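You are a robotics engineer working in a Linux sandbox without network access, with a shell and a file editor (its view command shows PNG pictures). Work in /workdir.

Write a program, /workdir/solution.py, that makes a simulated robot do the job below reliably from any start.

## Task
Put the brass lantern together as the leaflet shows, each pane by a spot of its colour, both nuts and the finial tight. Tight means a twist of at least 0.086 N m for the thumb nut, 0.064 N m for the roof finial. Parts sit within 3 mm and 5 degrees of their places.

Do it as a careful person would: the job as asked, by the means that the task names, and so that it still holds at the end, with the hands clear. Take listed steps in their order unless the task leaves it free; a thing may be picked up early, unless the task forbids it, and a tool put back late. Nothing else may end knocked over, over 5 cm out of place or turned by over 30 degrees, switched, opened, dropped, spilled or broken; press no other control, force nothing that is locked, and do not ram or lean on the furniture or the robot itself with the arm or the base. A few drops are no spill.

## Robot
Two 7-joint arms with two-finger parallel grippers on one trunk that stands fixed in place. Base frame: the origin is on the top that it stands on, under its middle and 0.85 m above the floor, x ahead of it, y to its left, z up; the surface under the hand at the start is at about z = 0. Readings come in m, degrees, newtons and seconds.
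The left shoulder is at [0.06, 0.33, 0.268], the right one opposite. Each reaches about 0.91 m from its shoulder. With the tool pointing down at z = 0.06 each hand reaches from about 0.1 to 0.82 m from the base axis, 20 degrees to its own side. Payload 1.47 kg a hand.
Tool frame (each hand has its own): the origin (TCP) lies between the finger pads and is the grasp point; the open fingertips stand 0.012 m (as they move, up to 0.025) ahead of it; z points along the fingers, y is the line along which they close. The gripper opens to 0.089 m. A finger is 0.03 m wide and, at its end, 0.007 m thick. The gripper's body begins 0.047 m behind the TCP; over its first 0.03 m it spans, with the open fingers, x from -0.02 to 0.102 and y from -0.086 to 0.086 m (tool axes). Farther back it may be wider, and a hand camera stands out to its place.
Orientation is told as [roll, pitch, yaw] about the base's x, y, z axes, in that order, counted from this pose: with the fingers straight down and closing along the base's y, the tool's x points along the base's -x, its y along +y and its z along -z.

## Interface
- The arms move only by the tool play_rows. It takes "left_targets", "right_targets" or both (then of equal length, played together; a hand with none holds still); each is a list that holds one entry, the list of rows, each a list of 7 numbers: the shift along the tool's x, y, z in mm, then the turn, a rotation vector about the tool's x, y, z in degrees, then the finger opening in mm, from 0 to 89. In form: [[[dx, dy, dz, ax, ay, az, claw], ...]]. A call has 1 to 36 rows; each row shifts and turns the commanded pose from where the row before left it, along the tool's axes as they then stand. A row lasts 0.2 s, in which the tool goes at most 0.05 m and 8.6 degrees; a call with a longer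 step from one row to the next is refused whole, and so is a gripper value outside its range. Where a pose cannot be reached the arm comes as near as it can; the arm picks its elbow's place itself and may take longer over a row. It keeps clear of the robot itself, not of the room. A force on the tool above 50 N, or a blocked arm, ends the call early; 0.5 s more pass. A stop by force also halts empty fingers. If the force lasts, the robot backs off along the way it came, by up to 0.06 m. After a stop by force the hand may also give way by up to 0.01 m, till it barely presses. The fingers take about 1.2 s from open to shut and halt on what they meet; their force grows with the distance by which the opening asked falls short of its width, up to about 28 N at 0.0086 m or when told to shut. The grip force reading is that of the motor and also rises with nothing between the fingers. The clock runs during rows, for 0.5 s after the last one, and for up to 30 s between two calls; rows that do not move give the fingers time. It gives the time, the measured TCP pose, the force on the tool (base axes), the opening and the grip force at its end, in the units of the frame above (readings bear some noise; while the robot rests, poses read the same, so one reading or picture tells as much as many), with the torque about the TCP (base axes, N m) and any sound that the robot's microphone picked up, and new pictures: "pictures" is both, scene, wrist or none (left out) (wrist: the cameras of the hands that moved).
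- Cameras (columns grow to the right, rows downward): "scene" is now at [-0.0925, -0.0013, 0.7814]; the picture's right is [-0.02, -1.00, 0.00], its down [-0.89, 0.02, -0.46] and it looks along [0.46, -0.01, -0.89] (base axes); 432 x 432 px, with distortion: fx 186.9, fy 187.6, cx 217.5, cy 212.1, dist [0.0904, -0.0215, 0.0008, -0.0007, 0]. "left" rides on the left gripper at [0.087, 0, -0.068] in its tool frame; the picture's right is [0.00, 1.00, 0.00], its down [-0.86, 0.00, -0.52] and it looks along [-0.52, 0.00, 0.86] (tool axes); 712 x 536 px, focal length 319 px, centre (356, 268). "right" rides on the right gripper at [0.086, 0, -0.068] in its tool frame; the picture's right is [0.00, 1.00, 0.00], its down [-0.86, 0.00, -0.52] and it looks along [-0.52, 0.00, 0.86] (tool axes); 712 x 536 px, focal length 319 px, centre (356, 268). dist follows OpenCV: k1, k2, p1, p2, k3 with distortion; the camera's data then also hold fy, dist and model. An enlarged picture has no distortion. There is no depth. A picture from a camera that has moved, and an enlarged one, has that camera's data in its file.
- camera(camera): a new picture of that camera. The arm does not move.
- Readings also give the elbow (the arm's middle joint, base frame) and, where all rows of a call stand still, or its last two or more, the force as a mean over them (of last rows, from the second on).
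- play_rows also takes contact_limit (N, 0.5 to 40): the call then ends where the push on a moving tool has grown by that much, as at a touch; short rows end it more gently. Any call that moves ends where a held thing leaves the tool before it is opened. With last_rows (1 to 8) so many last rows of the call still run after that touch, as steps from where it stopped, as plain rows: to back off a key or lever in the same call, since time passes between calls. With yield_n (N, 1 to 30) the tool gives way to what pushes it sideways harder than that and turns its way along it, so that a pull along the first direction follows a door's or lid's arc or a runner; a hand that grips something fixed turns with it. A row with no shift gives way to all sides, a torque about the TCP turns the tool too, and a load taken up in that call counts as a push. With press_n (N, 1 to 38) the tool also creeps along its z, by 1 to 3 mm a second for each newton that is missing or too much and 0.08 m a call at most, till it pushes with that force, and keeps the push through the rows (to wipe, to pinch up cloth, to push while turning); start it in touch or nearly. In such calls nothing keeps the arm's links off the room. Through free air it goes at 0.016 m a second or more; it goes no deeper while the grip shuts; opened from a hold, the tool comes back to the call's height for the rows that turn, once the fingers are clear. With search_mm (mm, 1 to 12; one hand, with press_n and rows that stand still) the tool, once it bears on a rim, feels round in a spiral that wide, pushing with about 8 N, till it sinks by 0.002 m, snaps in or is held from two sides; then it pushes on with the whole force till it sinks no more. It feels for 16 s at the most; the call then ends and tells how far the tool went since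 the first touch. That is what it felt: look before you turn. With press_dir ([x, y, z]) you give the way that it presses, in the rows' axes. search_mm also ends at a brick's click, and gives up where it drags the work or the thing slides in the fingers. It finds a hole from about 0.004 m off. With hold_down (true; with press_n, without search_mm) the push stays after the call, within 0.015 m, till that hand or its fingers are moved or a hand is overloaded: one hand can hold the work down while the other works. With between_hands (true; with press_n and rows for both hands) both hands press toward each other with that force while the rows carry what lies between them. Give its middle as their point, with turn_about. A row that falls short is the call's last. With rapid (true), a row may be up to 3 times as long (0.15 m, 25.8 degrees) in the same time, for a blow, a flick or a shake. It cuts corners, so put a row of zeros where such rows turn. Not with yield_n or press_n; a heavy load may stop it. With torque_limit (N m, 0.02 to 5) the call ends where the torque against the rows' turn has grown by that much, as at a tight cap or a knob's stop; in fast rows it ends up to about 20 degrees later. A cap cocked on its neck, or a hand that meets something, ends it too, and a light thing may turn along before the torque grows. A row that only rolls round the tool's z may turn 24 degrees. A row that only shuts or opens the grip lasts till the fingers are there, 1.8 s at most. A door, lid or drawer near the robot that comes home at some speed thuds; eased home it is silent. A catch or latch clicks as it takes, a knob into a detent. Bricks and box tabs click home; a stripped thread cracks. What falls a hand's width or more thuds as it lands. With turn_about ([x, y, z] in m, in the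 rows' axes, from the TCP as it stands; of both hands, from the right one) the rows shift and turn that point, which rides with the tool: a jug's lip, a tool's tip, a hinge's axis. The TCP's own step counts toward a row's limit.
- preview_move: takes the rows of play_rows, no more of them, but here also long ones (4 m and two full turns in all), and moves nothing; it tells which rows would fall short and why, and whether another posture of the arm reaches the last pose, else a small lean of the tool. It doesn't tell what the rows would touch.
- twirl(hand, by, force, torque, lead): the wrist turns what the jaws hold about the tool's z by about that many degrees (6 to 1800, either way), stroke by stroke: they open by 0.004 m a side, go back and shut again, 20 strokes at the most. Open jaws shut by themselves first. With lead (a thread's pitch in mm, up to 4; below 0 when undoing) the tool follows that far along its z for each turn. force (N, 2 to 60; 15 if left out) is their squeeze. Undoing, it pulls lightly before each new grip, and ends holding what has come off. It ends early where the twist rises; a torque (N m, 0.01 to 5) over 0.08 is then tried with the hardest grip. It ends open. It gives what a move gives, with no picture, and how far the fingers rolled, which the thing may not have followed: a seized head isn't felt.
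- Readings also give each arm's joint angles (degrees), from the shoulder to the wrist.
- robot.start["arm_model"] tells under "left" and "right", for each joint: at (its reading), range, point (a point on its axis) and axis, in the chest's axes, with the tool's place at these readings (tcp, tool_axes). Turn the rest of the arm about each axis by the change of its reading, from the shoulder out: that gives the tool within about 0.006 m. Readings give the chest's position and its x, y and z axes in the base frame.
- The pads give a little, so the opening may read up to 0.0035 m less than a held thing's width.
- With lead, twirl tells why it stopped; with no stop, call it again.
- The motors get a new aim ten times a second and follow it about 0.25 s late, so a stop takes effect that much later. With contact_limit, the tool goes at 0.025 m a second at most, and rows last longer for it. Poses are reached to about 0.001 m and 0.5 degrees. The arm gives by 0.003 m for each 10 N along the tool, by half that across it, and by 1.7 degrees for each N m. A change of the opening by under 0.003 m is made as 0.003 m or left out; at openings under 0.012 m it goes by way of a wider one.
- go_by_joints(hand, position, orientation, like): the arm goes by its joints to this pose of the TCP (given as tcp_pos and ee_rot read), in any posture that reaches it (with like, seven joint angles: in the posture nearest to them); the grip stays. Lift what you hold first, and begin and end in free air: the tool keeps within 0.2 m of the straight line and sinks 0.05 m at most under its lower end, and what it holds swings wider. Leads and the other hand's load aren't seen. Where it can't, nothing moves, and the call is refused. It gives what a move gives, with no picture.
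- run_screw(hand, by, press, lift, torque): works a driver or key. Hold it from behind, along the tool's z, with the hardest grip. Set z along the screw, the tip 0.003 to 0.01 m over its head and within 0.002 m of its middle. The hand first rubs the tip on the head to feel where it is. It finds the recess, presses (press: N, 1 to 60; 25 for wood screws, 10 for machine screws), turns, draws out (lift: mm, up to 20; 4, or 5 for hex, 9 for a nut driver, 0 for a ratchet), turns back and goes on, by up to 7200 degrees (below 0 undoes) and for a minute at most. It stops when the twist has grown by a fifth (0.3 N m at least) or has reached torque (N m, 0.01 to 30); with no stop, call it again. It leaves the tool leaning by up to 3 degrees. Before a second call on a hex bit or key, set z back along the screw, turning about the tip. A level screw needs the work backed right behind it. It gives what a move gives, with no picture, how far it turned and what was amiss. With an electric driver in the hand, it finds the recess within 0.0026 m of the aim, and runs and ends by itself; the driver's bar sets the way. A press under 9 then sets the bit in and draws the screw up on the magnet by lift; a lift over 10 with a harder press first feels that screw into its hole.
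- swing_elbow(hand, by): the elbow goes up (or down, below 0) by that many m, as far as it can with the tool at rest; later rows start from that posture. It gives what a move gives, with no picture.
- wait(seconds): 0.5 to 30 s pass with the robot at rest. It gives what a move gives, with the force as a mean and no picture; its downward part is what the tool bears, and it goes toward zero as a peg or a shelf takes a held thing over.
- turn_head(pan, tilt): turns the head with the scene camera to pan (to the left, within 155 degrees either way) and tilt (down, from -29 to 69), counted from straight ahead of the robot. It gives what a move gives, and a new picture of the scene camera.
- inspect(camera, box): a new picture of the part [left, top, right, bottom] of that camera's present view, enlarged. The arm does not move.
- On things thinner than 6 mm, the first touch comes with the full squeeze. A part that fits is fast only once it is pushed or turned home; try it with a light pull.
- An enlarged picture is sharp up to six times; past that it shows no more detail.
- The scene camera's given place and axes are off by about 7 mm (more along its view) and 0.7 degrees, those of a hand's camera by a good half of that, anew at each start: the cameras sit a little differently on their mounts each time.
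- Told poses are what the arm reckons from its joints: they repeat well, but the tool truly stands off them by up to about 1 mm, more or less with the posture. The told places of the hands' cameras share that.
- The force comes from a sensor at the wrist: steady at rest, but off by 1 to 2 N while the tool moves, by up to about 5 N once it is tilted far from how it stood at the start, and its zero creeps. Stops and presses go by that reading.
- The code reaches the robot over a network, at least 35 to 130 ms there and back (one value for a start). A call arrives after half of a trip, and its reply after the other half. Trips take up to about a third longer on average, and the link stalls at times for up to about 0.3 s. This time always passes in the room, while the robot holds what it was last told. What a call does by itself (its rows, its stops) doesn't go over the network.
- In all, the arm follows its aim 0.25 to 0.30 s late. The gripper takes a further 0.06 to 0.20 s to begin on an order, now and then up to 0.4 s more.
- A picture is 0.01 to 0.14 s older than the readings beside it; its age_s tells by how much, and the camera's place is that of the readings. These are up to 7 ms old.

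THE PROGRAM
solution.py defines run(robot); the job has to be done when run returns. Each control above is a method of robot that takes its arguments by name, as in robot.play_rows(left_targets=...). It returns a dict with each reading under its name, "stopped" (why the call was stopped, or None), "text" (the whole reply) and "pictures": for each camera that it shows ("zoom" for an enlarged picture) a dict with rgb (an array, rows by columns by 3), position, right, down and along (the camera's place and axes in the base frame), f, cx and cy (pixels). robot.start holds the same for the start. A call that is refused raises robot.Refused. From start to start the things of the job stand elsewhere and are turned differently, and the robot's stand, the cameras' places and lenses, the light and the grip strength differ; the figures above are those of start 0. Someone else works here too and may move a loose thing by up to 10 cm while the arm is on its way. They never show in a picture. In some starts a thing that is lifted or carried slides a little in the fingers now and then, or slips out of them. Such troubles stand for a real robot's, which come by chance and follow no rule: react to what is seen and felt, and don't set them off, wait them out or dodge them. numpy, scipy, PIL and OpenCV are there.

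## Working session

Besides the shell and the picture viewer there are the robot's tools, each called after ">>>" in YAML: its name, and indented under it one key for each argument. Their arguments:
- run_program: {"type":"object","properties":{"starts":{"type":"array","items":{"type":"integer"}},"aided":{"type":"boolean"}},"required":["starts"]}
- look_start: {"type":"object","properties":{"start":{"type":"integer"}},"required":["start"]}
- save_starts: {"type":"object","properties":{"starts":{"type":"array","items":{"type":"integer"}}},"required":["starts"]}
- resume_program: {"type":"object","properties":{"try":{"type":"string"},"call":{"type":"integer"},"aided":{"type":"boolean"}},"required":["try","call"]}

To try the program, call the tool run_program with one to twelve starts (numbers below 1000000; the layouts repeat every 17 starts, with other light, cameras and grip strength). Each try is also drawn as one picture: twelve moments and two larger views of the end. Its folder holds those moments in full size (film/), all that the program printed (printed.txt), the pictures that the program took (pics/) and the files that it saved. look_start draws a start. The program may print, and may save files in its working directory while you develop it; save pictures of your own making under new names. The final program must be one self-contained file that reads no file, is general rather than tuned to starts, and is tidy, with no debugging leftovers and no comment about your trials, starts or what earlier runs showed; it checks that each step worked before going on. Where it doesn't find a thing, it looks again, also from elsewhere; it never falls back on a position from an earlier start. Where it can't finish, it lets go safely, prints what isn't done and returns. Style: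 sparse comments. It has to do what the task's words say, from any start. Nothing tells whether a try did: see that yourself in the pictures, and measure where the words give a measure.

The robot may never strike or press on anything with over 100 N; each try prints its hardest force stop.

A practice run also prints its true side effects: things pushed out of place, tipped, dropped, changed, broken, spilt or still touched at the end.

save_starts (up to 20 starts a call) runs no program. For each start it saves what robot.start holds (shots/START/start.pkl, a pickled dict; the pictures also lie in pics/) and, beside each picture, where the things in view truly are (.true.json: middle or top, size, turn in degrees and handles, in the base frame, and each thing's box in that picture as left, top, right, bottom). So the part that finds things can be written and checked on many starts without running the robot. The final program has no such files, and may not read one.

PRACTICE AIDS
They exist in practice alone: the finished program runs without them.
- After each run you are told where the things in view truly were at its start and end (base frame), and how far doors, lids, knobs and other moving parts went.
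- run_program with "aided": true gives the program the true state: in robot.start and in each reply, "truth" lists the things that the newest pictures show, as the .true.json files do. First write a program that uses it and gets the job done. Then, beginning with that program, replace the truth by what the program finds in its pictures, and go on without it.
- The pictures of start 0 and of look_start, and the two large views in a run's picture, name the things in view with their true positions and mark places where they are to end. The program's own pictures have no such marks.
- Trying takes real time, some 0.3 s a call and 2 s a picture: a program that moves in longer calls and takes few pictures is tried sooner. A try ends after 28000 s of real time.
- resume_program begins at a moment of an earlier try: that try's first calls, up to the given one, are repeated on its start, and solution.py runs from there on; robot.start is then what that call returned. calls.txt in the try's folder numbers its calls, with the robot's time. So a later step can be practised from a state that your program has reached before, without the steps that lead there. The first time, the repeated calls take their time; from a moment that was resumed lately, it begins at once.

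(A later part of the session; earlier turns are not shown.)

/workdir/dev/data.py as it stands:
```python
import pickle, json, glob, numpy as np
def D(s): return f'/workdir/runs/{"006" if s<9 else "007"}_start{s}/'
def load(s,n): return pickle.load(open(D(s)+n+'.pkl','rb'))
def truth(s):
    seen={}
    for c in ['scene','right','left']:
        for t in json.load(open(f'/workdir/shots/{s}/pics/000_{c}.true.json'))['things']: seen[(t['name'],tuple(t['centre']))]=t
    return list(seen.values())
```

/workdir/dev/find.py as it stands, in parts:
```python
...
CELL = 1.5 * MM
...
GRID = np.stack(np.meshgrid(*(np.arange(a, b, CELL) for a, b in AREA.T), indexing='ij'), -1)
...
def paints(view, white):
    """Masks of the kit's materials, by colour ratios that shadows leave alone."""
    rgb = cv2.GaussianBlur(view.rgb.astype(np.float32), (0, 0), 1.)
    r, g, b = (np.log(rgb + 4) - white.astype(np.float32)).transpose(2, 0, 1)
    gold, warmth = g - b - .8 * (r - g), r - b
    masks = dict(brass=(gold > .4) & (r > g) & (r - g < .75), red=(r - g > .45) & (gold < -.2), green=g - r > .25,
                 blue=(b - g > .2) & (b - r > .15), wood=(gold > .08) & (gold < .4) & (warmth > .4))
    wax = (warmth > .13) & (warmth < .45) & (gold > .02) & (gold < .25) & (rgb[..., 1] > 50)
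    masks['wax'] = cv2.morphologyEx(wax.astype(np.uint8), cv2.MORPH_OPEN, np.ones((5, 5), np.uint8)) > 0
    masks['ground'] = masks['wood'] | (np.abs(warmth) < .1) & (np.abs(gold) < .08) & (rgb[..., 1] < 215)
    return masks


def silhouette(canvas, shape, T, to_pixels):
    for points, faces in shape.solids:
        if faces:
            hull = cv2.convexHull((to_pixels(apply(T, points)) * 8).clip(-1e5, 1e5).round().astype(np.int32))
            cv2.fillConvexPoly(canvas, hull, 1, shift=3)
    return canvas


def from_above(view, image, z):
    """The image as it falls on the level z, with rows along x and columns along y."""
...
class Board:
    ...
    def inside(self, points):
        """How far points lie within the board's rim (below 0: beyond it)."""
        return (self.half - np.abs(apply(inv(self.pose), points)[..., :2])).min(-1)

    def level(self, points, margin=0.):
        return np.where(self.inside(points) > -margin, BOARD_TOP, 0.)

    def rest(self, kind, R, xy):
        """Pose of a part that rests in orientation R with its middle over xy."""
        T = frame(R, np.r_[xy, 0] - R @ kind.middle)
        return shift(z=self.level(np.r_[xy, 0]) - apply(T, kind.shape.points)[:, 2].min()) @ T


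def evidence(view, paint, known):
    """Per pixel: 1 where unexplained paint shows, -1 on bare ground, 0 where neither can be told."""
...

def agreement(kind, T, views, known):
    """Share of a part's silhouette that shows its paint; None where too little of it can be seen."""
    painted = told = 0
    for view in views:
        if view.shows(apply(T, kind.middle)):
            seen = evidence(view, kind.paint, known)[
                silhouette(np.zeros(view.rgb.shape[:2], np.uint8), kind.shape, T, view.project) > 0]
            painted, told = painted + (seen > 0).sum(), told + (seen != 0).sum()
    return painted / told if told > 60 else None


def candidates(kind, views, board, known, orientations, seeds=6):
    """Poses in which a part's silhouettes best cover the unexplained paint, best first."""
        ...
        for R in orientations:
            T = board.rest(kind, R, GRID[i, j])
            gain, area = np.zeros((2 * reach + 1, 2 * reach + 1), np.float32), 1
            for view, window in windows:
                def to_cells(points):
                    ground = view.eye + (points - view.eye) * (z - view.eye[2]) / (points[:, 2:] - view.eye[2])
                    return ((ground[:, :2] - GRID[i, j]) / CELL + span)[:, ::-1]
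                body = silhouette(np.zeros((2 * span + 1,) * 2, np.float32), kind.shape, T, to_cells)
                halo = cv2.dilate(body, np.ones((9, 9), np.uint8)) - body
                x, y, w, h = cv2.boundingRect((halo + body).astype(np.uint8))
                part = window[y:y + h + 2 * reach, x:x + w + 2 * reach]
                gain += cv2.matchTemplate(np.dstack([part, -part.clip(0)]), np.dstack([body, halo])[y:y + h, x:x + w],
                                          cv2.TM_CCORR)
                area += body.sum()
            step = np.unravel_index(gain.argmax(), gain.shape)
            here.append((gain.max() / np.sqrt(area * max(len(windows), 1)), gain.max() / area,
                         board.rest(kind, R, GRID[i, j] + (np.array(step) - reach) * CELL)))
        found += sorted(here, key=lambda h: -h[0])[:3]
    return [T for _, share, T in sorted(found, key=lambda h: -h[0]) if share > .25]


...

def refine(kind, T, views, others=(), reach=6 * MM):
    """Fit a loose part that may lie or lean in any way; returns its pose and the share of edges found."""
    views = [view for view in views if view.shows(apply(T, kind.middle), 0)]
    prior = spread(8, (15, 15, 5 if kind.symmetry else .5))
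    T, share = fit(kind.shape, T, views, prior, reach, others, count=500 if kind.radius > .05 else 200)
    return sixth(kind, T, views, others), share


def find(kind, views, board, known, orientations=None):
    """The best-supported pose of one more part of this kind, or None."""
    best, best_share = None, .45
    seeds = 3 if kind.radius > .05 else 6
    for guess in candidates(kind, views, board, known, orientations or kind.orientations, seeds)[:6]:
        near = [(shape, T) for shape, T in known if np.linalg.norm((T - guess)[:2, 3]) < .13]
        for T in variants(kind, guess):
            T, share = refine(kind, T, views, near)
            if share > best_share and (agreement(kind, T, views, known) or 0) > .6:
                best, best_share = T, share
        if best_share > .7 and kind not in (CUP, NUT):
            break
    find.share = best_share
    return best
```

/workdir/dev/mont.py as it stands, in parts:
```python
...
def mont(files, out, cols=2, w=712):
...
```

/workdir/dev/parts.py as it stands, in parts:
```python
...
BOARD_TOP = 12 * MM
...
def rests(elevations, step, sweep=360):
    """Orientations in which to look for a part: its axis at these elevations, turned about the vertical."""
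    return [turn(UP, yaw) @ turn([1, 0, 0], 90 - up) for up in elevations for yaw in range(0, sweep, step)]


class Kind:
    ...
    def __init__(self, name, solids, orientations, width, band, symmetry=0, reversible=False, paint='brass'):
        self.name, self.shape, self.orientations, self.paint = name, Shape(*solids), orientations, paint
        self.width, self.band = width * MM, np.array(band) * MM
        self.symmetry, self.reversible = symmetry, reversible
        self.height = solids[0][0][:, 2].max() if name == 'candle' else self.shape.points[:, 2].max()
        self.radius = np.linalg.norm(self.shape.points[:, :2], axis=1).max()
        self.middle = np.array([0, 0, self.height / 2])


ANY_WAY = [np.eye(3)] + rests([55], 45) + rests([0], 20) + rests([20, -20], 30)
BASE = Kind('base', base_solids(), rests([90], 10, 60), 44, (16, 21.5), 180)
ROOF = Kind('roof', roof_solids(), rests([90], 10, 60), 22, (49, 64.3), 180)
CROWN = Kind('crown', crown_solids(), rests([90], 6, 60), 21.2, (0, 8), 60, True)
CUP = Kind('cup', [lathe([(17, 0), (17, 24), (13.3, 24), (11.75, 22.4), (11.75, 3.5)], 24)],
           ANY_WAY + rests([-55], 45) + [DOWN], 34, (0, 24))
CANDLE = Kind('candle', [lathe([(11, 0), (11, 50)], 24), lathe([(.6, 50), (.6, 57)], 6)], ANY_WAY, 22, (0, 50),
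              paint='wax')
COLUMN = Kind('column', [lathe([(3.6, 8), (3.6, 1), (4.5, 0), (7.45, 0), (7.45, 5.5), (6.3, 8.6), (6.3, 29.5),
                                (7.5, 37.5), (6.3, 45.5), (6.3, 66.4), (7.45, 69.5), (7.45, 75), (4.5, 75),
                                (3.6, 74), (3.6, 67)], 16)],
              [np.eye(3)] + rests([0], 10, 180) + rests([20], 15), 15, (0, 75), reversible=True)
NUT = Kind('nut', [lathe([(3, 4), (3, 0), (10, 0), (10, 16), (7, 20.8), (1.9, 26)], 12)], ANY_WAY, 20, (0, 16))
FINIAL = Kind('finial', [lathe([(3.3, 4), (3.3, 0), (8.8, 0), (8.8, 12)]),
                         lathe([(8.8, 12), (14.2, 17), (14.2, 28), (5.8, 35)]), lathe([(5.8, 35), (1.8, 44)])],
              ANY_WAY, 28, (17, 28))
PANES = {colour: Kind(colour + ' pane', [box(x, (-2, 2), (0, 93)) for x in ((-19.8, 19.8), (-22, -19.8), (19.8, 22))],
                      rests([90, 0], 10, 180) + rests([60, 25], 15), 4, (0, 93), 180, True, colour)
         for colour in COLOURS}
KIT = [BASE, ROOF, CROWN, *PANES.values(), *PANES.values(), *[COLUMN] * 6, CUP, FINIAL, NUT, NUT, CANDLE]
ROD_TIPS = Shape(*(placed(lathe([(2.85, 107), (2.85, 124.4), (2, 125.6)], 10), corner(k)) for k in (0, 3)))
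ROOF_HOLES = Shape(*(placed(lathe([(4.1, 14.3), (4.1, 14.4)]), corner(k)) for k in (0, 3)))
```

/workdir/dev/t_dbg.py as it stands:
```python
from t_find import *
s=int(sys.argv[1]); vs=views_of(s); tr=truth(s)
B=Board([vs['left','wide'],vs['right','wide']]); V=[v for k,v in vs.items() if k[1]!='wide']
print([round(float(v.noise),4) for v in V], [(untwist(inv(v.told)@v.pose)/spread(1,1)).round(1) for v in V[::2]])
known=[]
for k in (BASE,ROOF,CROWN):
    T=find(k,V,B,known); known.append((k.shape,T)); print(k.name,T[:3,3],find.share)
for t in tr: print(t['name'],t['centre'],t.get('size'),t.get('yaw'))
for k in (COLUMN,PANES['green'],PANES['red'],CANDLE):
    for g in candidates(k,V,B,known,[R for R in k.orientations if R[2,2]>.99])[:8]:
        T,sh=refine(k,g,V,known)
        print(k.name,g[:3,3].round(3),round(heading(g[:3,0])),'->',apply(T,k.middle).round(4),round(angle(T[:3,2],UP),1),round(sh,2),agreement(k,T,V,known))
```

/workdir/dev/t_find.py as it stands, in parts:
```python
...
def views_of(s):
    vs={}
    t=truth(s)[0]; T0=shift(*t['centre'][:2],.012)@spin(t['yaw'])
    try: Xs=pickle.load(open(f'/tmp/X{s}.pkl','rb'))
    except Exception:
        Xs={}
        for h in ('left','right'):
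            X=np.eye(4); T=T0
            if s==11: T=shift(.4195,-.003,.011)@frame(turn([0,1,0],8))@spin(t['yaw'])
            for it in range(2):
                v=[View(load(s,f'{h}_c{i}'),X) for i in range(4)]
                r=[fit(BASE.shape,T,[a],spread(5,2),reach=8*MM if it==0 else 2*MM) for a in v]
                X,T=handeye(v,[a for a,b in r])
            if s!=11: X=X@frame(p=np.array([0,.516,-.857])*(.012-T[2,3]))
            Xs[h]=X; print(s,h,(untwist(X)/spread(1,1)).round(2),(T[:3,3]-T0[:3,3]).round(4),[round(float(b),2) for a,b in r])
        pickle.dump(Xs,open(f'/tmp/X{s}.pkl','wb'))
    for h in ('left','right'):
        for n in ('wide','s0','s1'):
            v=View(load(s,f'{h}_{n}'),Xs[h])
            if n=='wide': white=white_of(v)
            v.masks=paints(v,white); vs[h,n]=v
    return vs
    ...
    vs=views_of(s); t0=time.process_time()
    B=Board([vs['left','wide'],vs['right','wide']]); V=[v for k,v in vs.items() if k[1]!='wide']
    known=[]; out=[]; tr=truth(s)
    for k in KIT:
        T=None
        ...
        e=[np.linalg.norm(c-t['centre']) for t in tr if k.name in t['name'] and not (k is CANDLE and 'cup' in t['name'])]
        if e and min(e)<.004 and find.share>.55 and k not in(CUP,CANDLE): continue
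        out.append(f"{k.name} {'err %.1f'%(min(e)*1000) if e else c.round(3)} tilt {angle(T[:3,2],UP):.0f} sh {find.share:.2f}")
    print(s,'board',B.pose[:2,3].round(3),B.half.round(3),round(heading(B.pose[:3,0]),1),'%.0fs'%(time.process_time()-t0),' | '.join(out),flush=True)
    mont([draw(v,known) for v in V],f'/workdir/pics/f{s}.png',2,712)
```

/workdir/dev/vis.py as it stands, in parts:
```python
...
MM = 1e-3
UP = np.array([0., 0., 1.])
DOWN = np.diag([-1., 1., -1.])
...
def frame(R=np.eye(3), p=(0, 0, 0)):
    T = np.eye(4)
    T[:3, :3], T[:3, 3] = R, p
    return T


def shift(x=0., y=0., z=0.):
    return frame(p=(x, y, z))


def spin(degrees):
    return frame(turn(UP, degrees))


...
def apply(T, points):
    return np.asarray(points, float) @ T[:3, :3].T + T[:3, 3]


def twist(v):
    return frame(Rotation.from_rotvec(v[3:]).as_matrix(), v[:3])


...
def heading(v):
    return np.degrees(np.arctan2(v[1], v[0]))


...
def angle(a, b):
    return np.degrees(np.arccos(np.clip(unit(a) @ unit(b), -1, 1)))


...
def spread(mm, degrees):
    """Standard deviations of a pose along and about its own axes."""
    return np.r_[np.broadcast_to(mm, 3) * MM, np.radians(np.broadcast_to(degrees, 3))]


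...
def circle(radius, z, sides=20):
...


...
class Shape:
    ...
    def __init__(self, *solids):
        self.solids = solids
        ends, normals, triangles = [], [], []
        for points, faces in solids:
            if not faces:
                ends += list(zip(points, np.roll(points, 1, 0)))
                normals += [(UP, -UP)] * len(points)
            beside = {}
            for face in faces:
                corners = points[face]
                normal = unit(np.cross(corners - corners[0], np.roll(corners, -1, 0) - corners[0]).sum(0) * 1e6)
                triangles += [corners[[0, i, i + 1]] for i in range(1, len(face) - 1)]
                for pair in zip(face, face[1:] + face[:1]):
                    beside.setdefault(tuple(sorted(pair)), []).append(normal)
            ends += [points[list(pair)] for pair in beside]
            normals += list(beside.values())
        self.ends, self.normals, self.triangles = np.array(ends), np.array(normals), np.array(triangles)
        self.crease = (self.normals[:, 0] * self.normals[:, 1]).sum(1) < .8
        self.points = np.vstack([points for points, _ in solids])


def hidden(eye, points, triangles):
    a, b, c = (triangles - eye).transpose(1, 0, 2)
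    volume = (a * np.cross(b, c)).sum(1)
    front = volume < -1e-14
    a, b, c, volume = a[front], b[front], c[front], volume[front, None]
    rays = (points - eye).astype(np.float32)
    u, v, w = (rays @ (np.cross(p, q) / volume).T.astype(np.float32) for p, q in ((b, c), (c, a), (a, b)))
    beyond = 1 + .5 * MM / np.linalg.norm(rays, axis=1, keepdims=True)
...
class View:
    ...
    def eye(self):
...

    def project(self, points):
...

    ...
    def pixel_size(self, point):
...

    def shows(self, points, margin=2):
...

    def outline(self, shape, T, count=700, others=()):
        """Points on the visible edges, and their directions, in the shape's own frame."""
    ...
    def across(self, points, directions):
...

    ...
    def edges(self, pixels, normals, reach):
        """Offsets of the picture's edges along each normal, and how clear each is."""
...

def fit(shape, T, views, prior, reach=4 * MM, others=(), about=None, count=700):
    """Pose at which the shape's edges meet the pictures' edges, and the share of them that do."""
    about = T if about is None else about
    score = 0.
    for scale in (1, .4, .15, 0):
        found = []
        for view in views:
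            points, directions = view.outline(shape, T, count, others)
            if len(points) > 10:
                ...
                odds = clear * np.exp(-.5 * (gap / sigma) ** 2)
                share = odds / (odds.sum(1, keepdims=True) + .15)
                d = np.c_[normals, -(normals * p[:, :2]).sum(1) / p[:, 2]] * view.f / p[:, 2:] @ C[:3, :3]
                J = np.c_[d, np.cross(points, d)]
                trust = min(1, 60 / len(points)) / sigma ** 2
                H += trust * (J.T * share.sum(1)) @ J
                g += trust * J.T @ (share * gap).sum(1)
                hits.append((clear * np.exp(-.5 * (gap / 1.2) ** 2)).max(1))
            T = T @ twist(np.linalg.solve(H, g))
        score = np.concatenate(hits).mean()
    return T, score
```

```bash
cd /workdir/dev && python - <<'E'
s=open('vis.py').read()
s=s.replace("""        self.points = np.vstack([points for points, _ in solids])
""","""        self.points = np.vstack([points for points, _ in solids])
        a, b, c = self.triangles.transpose(1, 0, 2)
        area = np.linalg.norm(np.cross(b - a, c - a), axis=1)
        random = np.random.default_rng(0)
        count = int(area.sum() / (2 * MM) ** 2) + 1
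        cloud = np.einsum('ij,ijk->ik', random.dirichlet(np.ones(3), count),
                          self.triangles[random.choice(len(area), count, p=area / area.sum())])
        cloud = np.vstack([self.points, cloud])
        self.cloud = cloud[np.unique((cloud / (4 * MM)).round(), axis=0, return_index=True)[1]]
""")
s=s.replace("others=(), about=None, count=700):","others=(), about=None, count=700, level=None):")
s=s.replace("""            T = T @ twist(np.linalg.solve(H, g))
""","""            if level is not None:
                world = apply(T, shape.cloud)
                gaps = level(world) - world[:, 2]
                J = np.r_[T[2, :3], np.cross(shape.cloud[gaps > gaps.max() - MM].mean(0), T[2, :3])] / (1.5 * MM)
                H += np.outer(J, J)
                g += J * gaps.max() / (1.5 * MM)
            T = T @ twist(np.linalg.solve(H, g))
""")
open('vis.py','w').write(s)
s=open('find.py').read()
s=s.replace("wax = (warmth > .13) & (warmth < .45) & (gold > .02) & (gold < .25) & (rgb[..., 1] > 50)","wax = (warmth < .42) & (gold > .05) & (gold < .25) & (rgb[..., 1] > 50)")
s=s.replace("(np.abs(warmth) < .1) & (np.abs(gold) < .08) & (rgb[..., 1] < 215)","(np.abs(warmth) < .12) & (np.abs(gold) < .05) & (rgb[..., 1] < 200)")
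s=s.replace("""        return shift(z=self.level(np.r_[xy, 0]) - apply(T, kind.shape.points)[:, 2].min()) @ T""","""        points = apply(T, kind.shape.cloud)
        return shift(z=(self.level(points) - points[:, 2]).max()) @ T""")
s=s.replace("""    def level(self, points, margin=0.):
        return np.where(self.inside(points) > -margin, BOARD_TOP, 0.)""","""    def level(self, points, margin=-3 * MM):
        return np.where(self.inside(points) > -margin, BOARD_TOP, 0.)""")
s=s.replace("def refine(kind, T, views, others=(), reach=6 * MM):","def refine(kind, T, views, others=(), level=None, reach=6 * MM):")
s=s.replace("count=500 if kind.radius > .05 else 200)","count=500 if kind.radius > .05 else 200, level=level)")
s=s.replace("refine(kind, T, views, near)","refine(kind, T, views, near, board.level)")
s=s.replace("    return [T for _, share, T in sorted(found, key=lambda h: -h[0]) if share > .25]","    candidates.dbg=[(round(a,1),round(b,2),T[:2,3].round(3)) for a,b,T in found]\n    return [T for _, share, T in sorted(found, key=lambda h: -h[0]) if share > .25]")
open('find.py','w').write(s)
s=open('t_dbg.py').read()
s=s.replace("for t in tr: print","for t in []: print").replace("refine(k,g,V,known)","refine(k,g,V,known,B.level)")+"    print([(float(a),float(b),c.tolist()) for a,b,c in candidates.dbg[::1 if k in (COLUMN,CANDLE) else 3]])\n"
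s=s.replace("[:8]","[:3]")
open('t_dbg.py','w').write(s)
E
OMP_NUM_THREADS=1 python t_dbg.py 0 | sed 's/\(\.[0-9]\{3\}\)[0-9]\+/\1/g'
```

```text
[0.022, 0.030, 0.031, 0.039] [array([-2. , -2.9, -1.1,  0.1, -0. ,  0. ]), array([-1.3,  4.2, -7.1,  0. , -0.1, -0. ])]
base [0.292 0.015 0.013] 0.614
roof [ 0.376 -0.318  0.011] 0.670Traceback (most recent call last):
  File "/workdir/dev/t_dbg.py", line 7, in <module>
    T=find(k,V,B,known); known.append((k.shape,T)); print(k.name,T[:3,3],find.share)
                                                                 ~^^^^^^
TypeError: 'NoneType' object is not subscriptable
```

```bash
cd /workdir/dev && python - <<'E'
s=open('find.py').read()
s=s.replace("""    T, share = fit(kind.shape, T, views, prior, reach, others, count=500 if kind.radius > .05 else 200, level=level)""","""    large = kind.radius > .05
    T, share = fit(kind.shape, T, views, prior, reach, others, count=500 if large else 200, level=None if large else level)""")
s=s.replace("best, best_share = None, .45","best, best_share = None, .3")
open('find.py','w').write(s)
E
OMP_NUM_THREADS=1 python t_dbg.py 0 | sed 's/\(\.[0-9]\{3\}\)[0-9]\+/\1/g'
```

```text
[0.022, 0.030, 0.031, 0.039] [array([-2. , -2.9, -1.1,  0.1, -0. ,  0. ]), array([-1.3,  4.2, -7.1,  0. , -0.1, -0. ])]
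base [0.292 0.015 0.013] 0.615
roof [ 0.376 -0.318  0.009] 0.681
crown [0.331 0.190 0.018] 0.454
column [0.207 0.255 0.012] 0 -> [0.206 0.255 0.048] 1.4 0.57 0.787
column [0.257 0.255 0.012] 0 -> [0.256 0.255 0.048] 1.1 0.57 0.803
column [0.207 0.301 0.012] 0 -> [0.207 0.300 0.047] 0.2 0.69 0.788
[(3.5, 0.170, [0.147, -0.242]), (1.899, 0.109, [0.446, 0.4]), (2.0, 0.109, [0.446, 0.403]), (5.199, 0.259, [0.207, 0.301]), (8.399, 0.449, [0.207, 0.255]), (6.699, 0.379, [0.257, 0.255])]
green pane [ 0.239 -0.198  0.012] 90 -> [ 0.239 -0.196  0.061] 0.7 0.51 0.745
green pane [ 0.239 -0.197  0.012] 80 -> [ 0.239 -0.196  0.061] 1.4 0.51 0.746
green pane [ 0.239 -0.198  0.012] 100 -> [ 0.239 -0.196  0.060] 0.5 0.51 0.751
[(6.5, 0.230, [0.239, -0.198]), (5.900, 0.219, [0.237, -0.125]), (0.699, 0.019, [0.197, -0.123]), (10.199, 0.430, [0.239, -0.198]), (0.300, 0.009, [0.231, -0.138]), (3.5, 0.129, [0.237, -0.203])]
red pane [ 0.197 -0.2    0.012] 90 -> [ 0.199  -0.197  0.059] 1.3 0.57 0.831
red pane [ 0.197 -0.198  0.012] 90 -> [ 0.199  -0.197  0.059] 1.3 0.57 0.831
red pane [ 0.197 -0.201  0.012] 80 -> [ 0.199  -0.197  0.059] 1.3 0.57 0.831
[(13.300, 0.449, [0.198, -0.2]), (10.0, 0.330, [0.195, -0.204]), (16.200, 0.550, [0.197, -0.2]), (-0.600, -0.019, [0.278, -0.123]), (4.0, 0.150, [0.183, -0.212]), (15.899, 0.540, [0.197, -0.198])]
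candle [0.363 0.339 0.012] 0 -> [0.363  0.338 0.038] 0.5 0.89 0.968
[(3.299, 0.150, [0.512, 0.235]), (6.900, 0.330, [0.363, 0.339]), (3.400, 0.159, [0.51, 0.234]), (0.800, 0.039, [0.5, 0.28]), (3.799, 0.180, [0.507, 0.411]), (3.900, 0.180, [0.509, 0.237])]
```

```bash
cd /workdir/dev && python - <<'E'
s=open('find.py').read()
s=s.replace("halo = cv2.dilate(body, np.ones((9, 9), np.uint8)) - body","halo = cv2.dilate(body, np.ones((11, 11), np.uint8)) - cv2.dilate(body, np.ones((3, 3), np.uint8))")
s=s.replace("if share > .25]","if share > .12]")
open('find.py','w').write(s)
s=open('t_find.py').read()
s=s.replace("V=[v for k,v in vs.items() if k[1]!='wide']","V=list(vs.values())").replace("for v in V],f'/workdir/pics/f{s}.png',2,712)","for v in V],f'/workdir/pics/f{s}.png',3,600)").replace("find.share>.55","find.share>.4")
open('t_find.py','w').write(s)
E
export OMP_NUM_THREADS=1; (python t_find.py 0 1 2 3 4 5 6 7 > /tmp/o1 2>&1 &  python t_find.py 8 9 10 11 12 13 14 15 16 > /tmp/o2 2>&1; wait); cat /tmp/o1 /tmp/o2
```

```text
0 board [0.292 0.017] [0.121 0.367] 0.3 15s roof [ 0.38  -0.322  0.047] tilt 8 sh 0.68 | red pane err 4.3 tilt 1 sh 0.51 | blue pane err 6.4 tilt 1 sh 0.55 | column err 752.0 tilt 10 sh 0.32 | column err 762.1 tilt 13 sh 0.30 | column err 212.8 tilt 107 sh 0.32 | column err 4.8 tilt 1 sh 0.58 | cup err 1.8 tilt 3 sh 0.48 | finial MISSING | nut [ 0.365 -0.155  0.023] tilt 94 sh 0.52 | nut [0.402 0.008 0.022] tilt 98 sh 0.48 | candle MISSING
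1 board [ 0.283 -0.087] [0.12  0.366] -1.1 15s roof [ 0.392 -0.412  0.046] tilt 7 sh 0.72 | red pane err 4.4 tilt 2 sh 0.56 | blue pane err 4.7 tilt 3 sh 0.67 | column err 202.1 tilt 4 sh 0.31 | column err 758.7 tilt 12 sh 0.30 | column err 775.8 tilt 60 sh 0.33 | column MISSING | column MISSING | column MISSING | cup err 4.0 tilt 103 sh 0.39 | finial MISSING | nut [ 0.388 -0.24   0.024] tilt 81 sh 0.68 | nut [ 0.296 -0.283  0.022] tilt 70 sh 0.62 | candle err 1.7 tilt 1 sh 0.77
2 board [0.292 0.016] [0.12  0.365] -0.1 16s roof [ 0.333 -0.28   0.053] tilt 0 sh 0.74 | column err 507.6 tilt 5 sh 0.57 | column MISSING | column MISSING | column MISSING | column MISSING | column MISSING | cup err 5.2 tilt 97 sh 0.37 | finial MISSING | nut [ 0.28  -0.503  0.014] tilt 70 sh 0.53 | nut [ 0.398 -0.181  0.022] tilt 58 sh 0.67 | candle MISSING
3 board [0.293 0.065] [0.12  0.366] 0.0 16s roof [ 0.417 -0.253  0.047] tilt 7 sh 0.72 | column err 197.2 tilt 1 sh 0.32 | column err 206.6 tilt 99 sh 0.32 | column MISSING | column MISSING | column MISSING | column MISSING | cup err 2.3 tilt 141 sh 0.68 | finial [ 0.21  -0.204  0.026] tilt 92 sh 0.61 | nut [ 0.401 -0.039  0.024] tilt 88 sh 0.78 | nut [ 0.554 -0.302  0.015] tilt 65 sh 0.39 | candle err 2.2 tilt 89 sh 0.75
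4 board [0.292 0.016] [0.12  0.366] 0.3 17s roof [ 0.291 -0.379  0.047] tilt 8 sh 0.66 | green pane err 7.0 tilt 4 sh 0.51 | blue pane err 7.3 tilt 2 sh 0.62 | column MISSING | column MISSING | column MISSING | column MISSING | column MISSING | column MISSING | cup err 777.6 tilt 123 sh 0.37 | finial MISSING | nut [ 0.345 -0.092  0.024] tilt 87 sh 0.60 | nut [ 0.396 -0.142  0.023] tilt 87 sh 0.71 | candle MISSING
5 board [0.293 0.017] [0.12  0.366] 0.0 19s roof [ 0.346 -0.329  0.051] tilt 1 sh 0.73 | red pane err 4.2 tilt 3 sh 0.57 | column err 197.1 tilt 5 sh 0.30 | column MISSING | column MISSING | column MISSING | column MISSING | column MISSING | cup err 1.5 tilt 178 sh 0.71 | finial [ 0.201 -0.26   0.026] tilt 92 sh 0.51 | nut [ 0.399 -0.049  0.023] tilt 83 sh 0.61 | nut [ 0.319 -0.504  0.014] tilt 70 sh 0.45 | candle err 247.5 tilt 65 sh 0.38
6 board [0.293 0.016] [0.119 0.367] 0.0 18s roof [ 0.396 -0.319  0.048] tilt 7 sh 0.75 | green pane err 4.9 tilt 0 sh 0.59 | column err 763.1 tilt 11 sh 0.33 | column err 759.0 tilt 12 sh 0.32 | column MISSING | column MISSING | column MISSING | column MISSING | cup err 1.9 tilt 178 sh 0.79 | finial [ 0.291 -0.493  0.02 ] tilt 52 sh 0.30 | nut [ 0.336 -0.165  0.023] tilt 85 sh 0.80 | nut [ 0.14  -0.233  0.01 ] tilt 89 sh 0.59 | candle MISSING
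7 board [0.289 0.021] [0.12  0.365] 0.2 19s roof [ 0.344 -0.338  0.05 ] tilt 1 sh 0.76 | red pane err 5.6 tilt 4 sh 0.54 | green pane err 4.0 tilt 0 sh 0.50 | blue pane err 8.1 tilt 2 sh 0.60 | column err 200.5 tilt 2 sh 0.31 | column err 766.7 tilt 12 sh 0.31 | column MISSING | column MISSING | column MISSING | column MISSING | cup err 1.6 tilt 179 sh 0.64 | finial MISSING | nut [ 0.374 -0.125  0.025] tilt 88 sh 0.63 | nut [ 0.326 -0.169  0.025] tilt 86 sh 0.69 | candle MISSING
8 board [0.293 0.014] [0.12  0.366] 0.0 15s roof [ 0.377 -0.295  0.051] tilt 1 sh 0.67 | blue pane err 4.8 tilt 2 sh 0.50 | blue pane err 4.7 tilt 2 sh 0.61 | column err 196.0 tilt 2 sh 0.30 | column MISSING | column MISSING | column MISSING | column MISSING | column MISSING | cup err 2.6 tilt 88 sh 0.35 | finial [ 0.175 -0.279  0.025] tilt 90 sh 0.51 | nut [ 0.307 -0.168  0.024] tilt 88 sh 0.55 | nut [ 0.382 -0.142  0.023] tilt 87 sh 0.64 | candle err 2.9 tilt 0 sh 0.81
9 board [0.293 0.017] [0.119 0.367] -0.2 17s roof [ 0.408 -0.333  0.045] tilt 7 sh 0.70 | blue pane err 6.4 tilt 1 sh 0.57 | green pane err 7.7 tilt 0 sh 0.53 | column MISSING | column MISSING | column MISSING | column MISSING | column MISSING | column MISSING | cup err 556.1 tilt 110 sh 0.37 | finial [ 0.212 -0.349  0.025] tilt 92 sh 0.56 | nut [ 0.334 -0.036  0.02 ] tilt 86 sh 0.75 | nut [ 0.318 -0.508  0.015] tilt 61 sh 0.46 | candle MISSING
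10 board [0.293 0.014] [0.119 0.366] 0.0 18s roof [ 0.36  -0.311  0.051] tilt 1 sh 0.74 | green pane err 4.6 tilt 5 sh 0.52 | blue pane err 4.3 tilt 1 sh 0.54 | column MISSING | column MISSING | column MISSING | column MISSING | column MISSING | column MISSING | cup err 1.5 tilt 177 sh 0.69 | finial MISSING | nut [ 0.365 -0.503  0.014] tilt 63 sh 0.51 | nut [0.37  0.013 0.024] tilt 85 sh 0.75 | candle MISSING
11 board [0.293 0.018] [0.12  0.367] 0.0 16s roof [ 0.321 -0.329  0.049] tilt 0 sh 0.73 | green pane err 4.2 tilt 1 sh 0.47 | column err 199.9 tilt 1 sh 0.33 | column MISSING | column MISSING | column MISSING | column MISSING | column MISSING | cup err 2.7 tilt 177 sh 0.67 | finial MISSING | nut [ 0.13  -0.24   0.016] tilt 77 sh 0.54 | nut [ 0.356 -0.18   0.021] tilt 87 sh 0.63 | candle err 227.8 tilt 126 sh 0.38
12 board [ 0.291 -0.086] [0.12  0.366] 0.0 17s roof [ 0.406 -0.383  0.051] tilt 1 sh 0.72 | green pane err 4.2 tilt 4 sh 0.62 | red pane MISSING | green pane err 40.5 tilt 2 sh 0.73 | blue pane MISSING | column err 757.7 tilt 12 sh 0.32 | column err 209.8 tilt 106 sh 0.32 | column err 768.8 tilt 57 sh 0.33 | column err 779.0 tilt 60 sh 0.32 | column err 4.3 tilt 0 sh 0.66 | cup err 0.7 tilt 179 sh 0.62 | finial [ 0.209 -0.394  0.025] tilt 92 sh 0.56 | nut [ 0.33  -0.222  0.023] tilt 88 sh 0.65 | nut [ 0.429 -0.242  0.015] tilt 50 sh 0.50 | candle MISSING
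13 board [ 0.292 -0.083] [0.119 0.367] 0.0 18s roof [ 0.379 -0.422  0.046] tilt 8 sh 0.65 | blue pane err 5.7 tilt 1 sh 0.52 | green pane err 6.5 tilt 0 sh 0.53 | column err 756.2 tilt 11 sh 0.32 | column err 765.6 tilt 59 sh 0.30 | column MISSING | column MISSING | column MISSING | column MISSING | cup err 431.2 tilt 109 sh 0.30 | finial [ 0.405 -0.121  0.034] tilt 14 sh 0.43 | nut [ 0.553 -0.447  0.012] tilt 79 sh 0.40 | nut [ 0.388 -0.251  0.021] tilt 83 sh 0.76 | candle err 2.0 tilt 89 sh 0.66
14 board [ 0.293 -0.084] [0.119 0.367] 0.0 19s roof [ 0.405 -0.425  0.046] tilt 7 sh 0.66 | column err 794.8 tilt 77 sh 0.33 | column MISSING | column MISSING | column MISSING | column MISSING | column MISSING | cup err 1.4 tilt 2 sh 0.58 | finial MISSING | nut [ 0.328 -0.282  0.021] tilt 85 sh 0.81 | nut [ 0.375 -0.257  0.021] tilt 86 sh 0.73 | candle err 1.8 tilt 1 sh 0.75
15 board [0.292 0.067] [0.119 0.365] -0.1 20s roof [ 0.298 -0.29   0.051] tilt 0 sh 0.77 | green pane err 6.3 tilt 1 sh 0.56 | column err 761.7 tilt 12 sh 0.31 | column err 758.7 tilt 13 sh 0.30 | column MISSING | column MISSING | column MISSING | column MISSING | cup err 0.5 tilt 179 sh 0.77 | finial [ 0.289 -0.444  0.02 ] tilt 53 sh 0.30 | nut [ 0.307 -0.094  0.023] tilt 84 sh 0.77 | nut [ 0.403 -0.082  0.023] tilt 88 sh 0.84 | candle MISSING
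16 board [ 0.291 -0.065] [0.12  0.366] 0.4 18s roof [ 0.34  -0.403  0.051] tilt 0 sh 0.80 | red pane err 4.6 tilt 1 sh 0.58 | green pane err 6.2 tilt 0 sh 0.57 | blue pane err 4.8 tilt 1 sh 0.57 | green pane err 6.6 tilt 0 sh 0.56 | column err 775.4 tilt 11 sh 0.31 | column MISSING | column MISSING | column MISSING | column MISSING | column MISSING | cup err 1.9 tilt 2 sh 0.53 | finial MISSING | nut [ 0.383 -0.181  0.02 ] tilt 84 sh 0.69 | nut [ 0.382 -0.233  0.027] tilt 42 sh 0.44 | candle err 1.6 tilt 1 sh 0.79
```

```bash
cd /workdir/dev && python - <<'E'
s=open('find.py').read()
a=s.index("def agreement(")
s=s[:a]+'''def agreement(kind, T, views, images):
    """How well a part's silhouettes match the paint in the views' evidence, from 0 to 1."""
    painted, told = 0, 30
    for view, image in zip(views, images):
        if view.shows(apply(T, kind.middle)):
            body = silhouette(np.zeros(image.shape, np.uint8), kind.shape, T, view.project)
            inside, around = image[body > 0], image[halo(body, 1.5 * MM / view.pixel_size(T[:3, 3])) > 0]
            painted += (inside > 0).sum()
            told += (inside != 0).sum() + .2 * (inside == 0).sum() + (around > 0).sum()
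    return painted / told


def halo(body, gap):
    inner, outer = (cv2.dilate(body, np.ones((2 * int(k * gap) + 1,) * 2, np.uint8)) for k in (1.3, 4.5))
    return outer - inner


def candidates(kind, views, images, board, orientations, zone, seeds):
    """For each blob of paint within the zone, the poses whose silhouettes best cover it; best blob first."""
    top = .02 if kind.large else np.median([np.ptp(kind.shape.points @ R[2]) for R in orientations])
    z = BOARD_TOP + top / 2
    layers = [from_above(view, image, z + dz * top) for dz in ((0, -.4, .4) if top > .04 else (0,))
              for view, image in zip(views, images)]
    paint = sum(m.clip(0) for m in layers) / np.maximum(sum(np.abs(m) for m in layers), 1)
    size = int(kind.radius / CELL)
    heat = zone * (cv2.blur(paint, (2 * size,) * 2) - cv2.blur(paint, (3 * size + 12,) * 2))
    reach = 8 + int(max(kind.radius, kind.height / 2 * (top < .04)) / CELL / 2)
    span = int(1.15 * np.linalg.norm(kind.shape.points - kind.middle, axis=1).max() / CELL) + 18
    maps = [np.pad(m, span + reach) for m in layers[:len(views)]]
    found = []
    while len(found) < seeds and heat.max() > .03:
        i, j = np.unravel_index(heat.argmax(), heat.shape)
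        cv2.circle(heat, (int(j), int(i)), size + 8, 0, -1)
        windows = [m[i:i + 2 * (span + reach) + 1, j:j + 2 * (span + reach) + 1] for m in maps]
        windows = [(view, w) for view, w in zip(views, windows) if (w[span:-span, span:-span] > 0).any()]
        here = []
        for R in orientations:
            T = board.rest(kind, R, GRID[i, j])
            gain, area = np.zeros((2 * reach + 1,) * 2, np.float32), 1
            for view, window in windows:
                def to_cells(points):
                    ground = view.eye + (points - view.eye) * (z - view.eye[2]) / (points[:, 2:] - view.eye[2])
                    return ((ground[:, :2] - GRID[i, j]) / CELL + span)[:, ::-1]
                body = silhouette(np.zeros((2 * span + 1,) * 2, np.float32), kind.shape, T, to_cells)
                template = np.dstack([body, -halo(body, 1)])
                x, y, w, h = cv2.boundingRect(template.any(2).astype(np.uint8))
                part = window[y:y + h + 2 * reach, x:x + w + 2 * reach]
                gain += cv2.matchTemplate(np.dstack([part, part.clip(0)]), template[y:y + h, x:x + w], cv2.TM_CCORR)
                area += body.sum()
            step = np.array(np.unravel_index(gain.argmax(), gain.shape)) - reach
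            here.append((gain.max() / np.sqrt(area * max(len(windows), 1)), R, GRID[i, j] + step * CELL))
        found.append(sorted(here, key=lambda h: -h[0])[:4])
    return [[board.rest(kind, R, xy) for gain, R, xy in here if gain > .7 * here[0][0]]
            for here in sorted(found, key=lambda here: -here[0][0])]


def variants(kind, T):
    """Poses whose silhouettes look much like that of T."""
    if kind in (CUP, CANDLE, NUT) and T[2, 2] < .7:
        return [T, T @ shift(z=kind.height) @ frame(DOWN)]
    return [T]


def merit(shape, T, views, others=()):
    """Length (m) of the shape's visible edges that the pictures bear out, less a charge for all of them."""
    total = 0.
    for view in views:
        points, directions = view.outline(shape, T, 4000, others)
        if len(points):
            offsets, clear = view.edges(*view.across(apply(T, points), directions @ T[:3, :3].T), 3)
            total += ((clear * np.exp(-.5 * (offsets / 1.2) ** 2)).max(1) - .35).sum() * 2 * view.pixel_size(T[:3, 3])
    return total


def sixth(kind, T, views, others=()):
    """The base and the roof look alike every 60 degrees, but for the long rods and their holes."""
    marks = {BASE: ROD_TIPS, ROOF: ROOF_HOLES}.get(kind)
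    if marks is None:
        return T
    return max((T @ spin(a) for a in (0, 60, -60)), key=lambda P: merit(marks, P, views, others))


def refine(kind, guesses, views, others=(), level=None, reach=6 * MM):
    """The best fit of a loose part that may lie or lean in any way, and the share of its edges found."""
    views = [view for view in views if view.shows(apply(guesses[0], kind.middle), 0)]
    others = [(shape, T) for shape, T in others if np.linalg.norm((T - guesses[0])[:2, 3]) < .13]
    prior = spread(8, (15, 15, 5 if kind.symmetry else .5))
    fits = [fit(kind.shape, T, views, prior, reach, others, count=500 if kind.large else 200,
                level=None if kind.large else level) for T in guesses]
    T, share = max(fits, key=lambda f: merit(kind.shape, f[0], views, others))
    return sixth(kind, T, views, others), share


def find(kind, count, views, board, known, zone):
    """Poses of up to `count` more parts of this kind, beside the known (shape, pose) pairs."""
    found = []
    for orientations in kind.orientations:
        images = [evidence(view, kind.paint, [*known, *((kind.shape, T) for T in found)]) for view in views]
        for guesses in candidates(kind, views, images, board, orientations, zone, count + 4):
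            if len(found) == count:
                break
            if agreement(kind, guesses[0], views, images) < .3:
                continue
            T, share = refine(kind, [T for guess in guesses for T in variants(kind, guess)], views, known, board.level)
            find.log.append((kind.name, apply(T, kind.middle), share, agreement(kind, T, views, images)))
            if share > .35 and agreement(kind, T, views, images) > .5:
                found.append(T)
                images = [evidence(view, kind.paint, [*known, *((kind.shape, T) for T in found)]) for view in views]
        if len(found) == count:
            break
    return found
find.log=[]
'''
open('find.py','w').write(s)
s=open('parts.py').read()
s=s.replace("""        self.middle = np.array([0, 0, self.height / 2])
""","""        self.middle, self.large = np.array([0, 0, self.height / 2]), self.radius > .05
""")
s=s.replace("rests([90], 10, 60), 44","[rests([90], 10, 60)], 44").replace("rests([90], 10, 60), 22","[rests([90], 10, 60)], 22").replace("rests([90], 6, 60),","[rests([90], 6, 60)],")
s=s.replace("ANY_WAY + rests([-55], 45) + [DOWN], 34","[ANY_WAY + rests([-55], 45) + [DOWN]], 34").replace("6)], ANY_WAY, 22","6)], [ANY_WAY], 22").replace("12)], ANY_WAY, 20","12)], [ANY_WAY], 20").replace("    ANY_WAY, 28","    [ANY_WAY], 28")
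s=s.replace("[np.eye(3)] + rests([0], 10, 180) + rests([20], 15), 15","[[np.eye(3)], rests([0], 10, 180) + rests([20], 15)], 15")
s=s.replace("rests([90, 0], 10, 180) + rests([60, 25], 15), 4","[rests([90], 10, 180), rests([0], 10, 180) + rests([60, 25], 15)], 4")
s=s.replace("KIT = [BASE, ROOF, CROWN, *PANES.values(), *PANES.values(), *[COLUMN] * 6, CUP, FINIAL, NUT, NUT, CANDLE]","KIT = {BASE: 1, ROOF: 1, CROWN: 1, **dict.fromkeys(PANES.values(), 2), COLUMN: 6, CUP: 1, FINIAL: 1, NUT: 2, CANDLE: 1}")
open('parts.py','w').write(s)
s=open('t_find.py').read()
a=s.index("    for k in KIT:"); b=s.index("    print(s,'board'")
s=s[:a]+'''    zone=B.inside(np.dstack([GRID,GRID[...,0]]))>-.13; find.log=[]
    for k,n in KIT.items():
        Ts=find(k,n,V,B,known,zone)
        if len(Ts)<n: out.append(k.name+' MISSING '+str([(c.round(3).tolist(),round(float(a),2),round(float(b),2)) for nm,c,a,b in find.log if nm==k.name and not(a>.35 and b>.5)]))
        for T in Ts:
            known.append((k.shape,T)); c=apply(T,k.middle); sh,ag=[(a,b) for nm,cc,a,b in find.log if (cc==c).all()][0]
            e=[np.linalg.norm((c-t['centre'])[:2]) for t in tr if k.name in t['name'] and not (k is CANDLE and 'cup' in t['name'])]
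            if e and min(e)<.004 and sh>.4 and ag>.55 and T[2,2]>.99 or k is ROOF and ag>.7: continue
            out.append(f"{k.name} {'e%.0f'%(min(e)*1000) if e else '%.2f,%.2f'%tuple(c[:2])} t{angle(T[:3,2],UP):.0f} s{sh*100:.0f} a{ag*100:.0f}")
'''+s[b:]
s=s.replace("print(s,'board',B.pose[:2,3].round(3),B.half.round(3),round(heading(B.pose[:3,0]),1),","print(s,")
open('t_find.py','w').write(s)
E
cat > tf.sh <<'E'
export OMP_NUM_THREADS=1; (python t_find.py 0 1 2 3 4 5 6 7 > /tmp/o1 2>&1 &  python t_find.py 8 9 10 11 12 13 14 15 16 > /tmp/o2 2>&1; wait); cat /tmp/o1 /tmp/o2
E
bash tf.sh
```

```text
0 13s finial 0.14,-0.24 t94 s54 a85 | nut 0.37,-0.16 t94 s52 a83 | nut 0.40,0.01 t98 s48 a80
1 11s cup e3 t77 s37 a83 | finial MISSING [([0.448, 0.305, 0.015], 0.22, 0.53), ([0.444, 0.315, 0.016], 0.31, 0.59), ([0.399, -0.602, 0.024], 0.24, 0.62), ([0.293, -0.282, 0.033], 0.32, 0.52), ([0.391, -0.239, 0.032], 0.23, 0.54)] | nut 0.39,-0.24 t81 s68 a83 | nut 0.30,-0.28 t88 s60 a87
2 13s column e507 t5 s57 a68 | cup e365 t124 s37 a63 | finial 0.21,0.14 t35 s36 a77 | nut 0.40,-0.18 t58 s67 a85 | nut 0.41,-0.06 t75 s66 a84
3 11s cup e2 t35 s60 a86 | finial 0.21,-0.20 t91 s61 a90 | nut 0.40,-0.04 t88 s78 a85 | nut 0.46,-0.08 t21 s56 a82 | candle e1 t89 s75 a92
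4 12s cup e0 t30 s64 a85 | finial 0.15,-0.40 t92 s57 a79 | nut 0.40,-0.14 t87 s71 a84 | nut 0.35,-0.09 t87 s60 a85
Traceback (most recent call last):
  File "/workdir/dev/t_find.py", line 34, in <module>
    Ts=find(k,n,V,B,known,zone)
  File "/workdir/dev/find.py", line 190, in find
    if agreement(kind, guesses[0], views, images) < .3:
                       ~~~~~~~^^^
IndexError: list index out of range
8 12s red pane e1 t3 s50 a52 | cup e364 t124 s37 a62 | finial 0.22,0.14 t24 s37 a74 | nut 0.18,-0.28 t76 s41 a72 | nut 0.31,-0.17 t88 s55 a87
9 14s cup e556 t110 s37 a62 | finial 0.21,-0.35 t92 s58 a80 | nut 0.33,-0.04 t86 s75 a84 | nut 0.31,-0.18 t89 s70 a81
10 11s finial 0.21,-0.28 t90 s45 a85 | nut 0.37,0.01 t85 s75 a87 | nut 0.44,-0.13 t88 s76 a77
11 11s base e1 t8 s55 a81 | finial 0.13,-0.23 t87 s52 a73 | nut 0.44,0.40 t36 s38 a52 | nut 0.36,-0.18 t87 s63 a82 | candle e227 t126 s38 a61
Traceback (most recent call last):
  File "/workdir/dev/t_find.py", line 34, in <module>
    Ts=find(k,n,V,B,known,zone)
  File "/workdir/dev/find.py", line 190, in find
    if agreement(kind, guesses[0], views, images) < .3:
                       ~~~~~~~^^^
IndexError: list index out of range
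```

```bash
cd /workdir/dev && cat > t_m2.py <<'E'
from t_find import *
cols=dict(ground=(60,60,60),wood=(90,60,30),brass=(255,220,0),red=(255,0,0),green=(0,255,0),blue=(0,0,255),wax=(255,255,255))
ims=[]
for a in sys.argv[1:]:
    s,x,y=map(float,a.split(',')); vs=views_of(int(s)); c=np.array([x,y,.024]); n=0
    for k,v in vs.items():
        if v.shows(c,5) and n<4:
            n+=1; u=v.project(c); w=int(.09/v.pixel_size(c)); im=np.zeros_like(v.rgb)
            for m,cc in cols.items(): im[v.masks[m]]=cc
            ims+=[cv2.getRectSubPix(i,(w,w),tuple(map(float,u))) for i in (v.rgb,im)]
    ims+=[np.zeros((9,9,3),np.uint8)]*(8-2*n)
mont(ims,'/workdir/pics/a.png',8,150)
E
python -c "
from data import *
for s in (1,2,8,9,11): print(s,[(t['name'],t['centre']) for t in truth(s) if 'cup' in t['name'] or 'short' in t['name']], len(truth(s)))"
OMP_NUM_THREADS=1 python t_m2.py 2,.21,.14 8,.22,.14 1,.2,.04 3,.46,-.08
```

```text
1 [('candle cup', [0.204, 0.039, 0.024]), ('short candle', [0.26, 0.321, 0.025])] 16
2 [('candle cup', [0.212, 0.14, 0.024]), ('short candle', [0.325, 0.379, 0.037])] 16
8 [('candle cup', [0.212, 0.14, 0.024]), ('short candle', [0.336, 0.371, 0.037])] 16
9 [('candle cup', [0.443, -0.136, 0.016]), ('short candle', [0.212, 0.2, 0.037])] 16
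11 [('candle cup', [0.263, 0.058, 0.024]), ('short candle', [0.32, 0.363, 0.037])] 16
```

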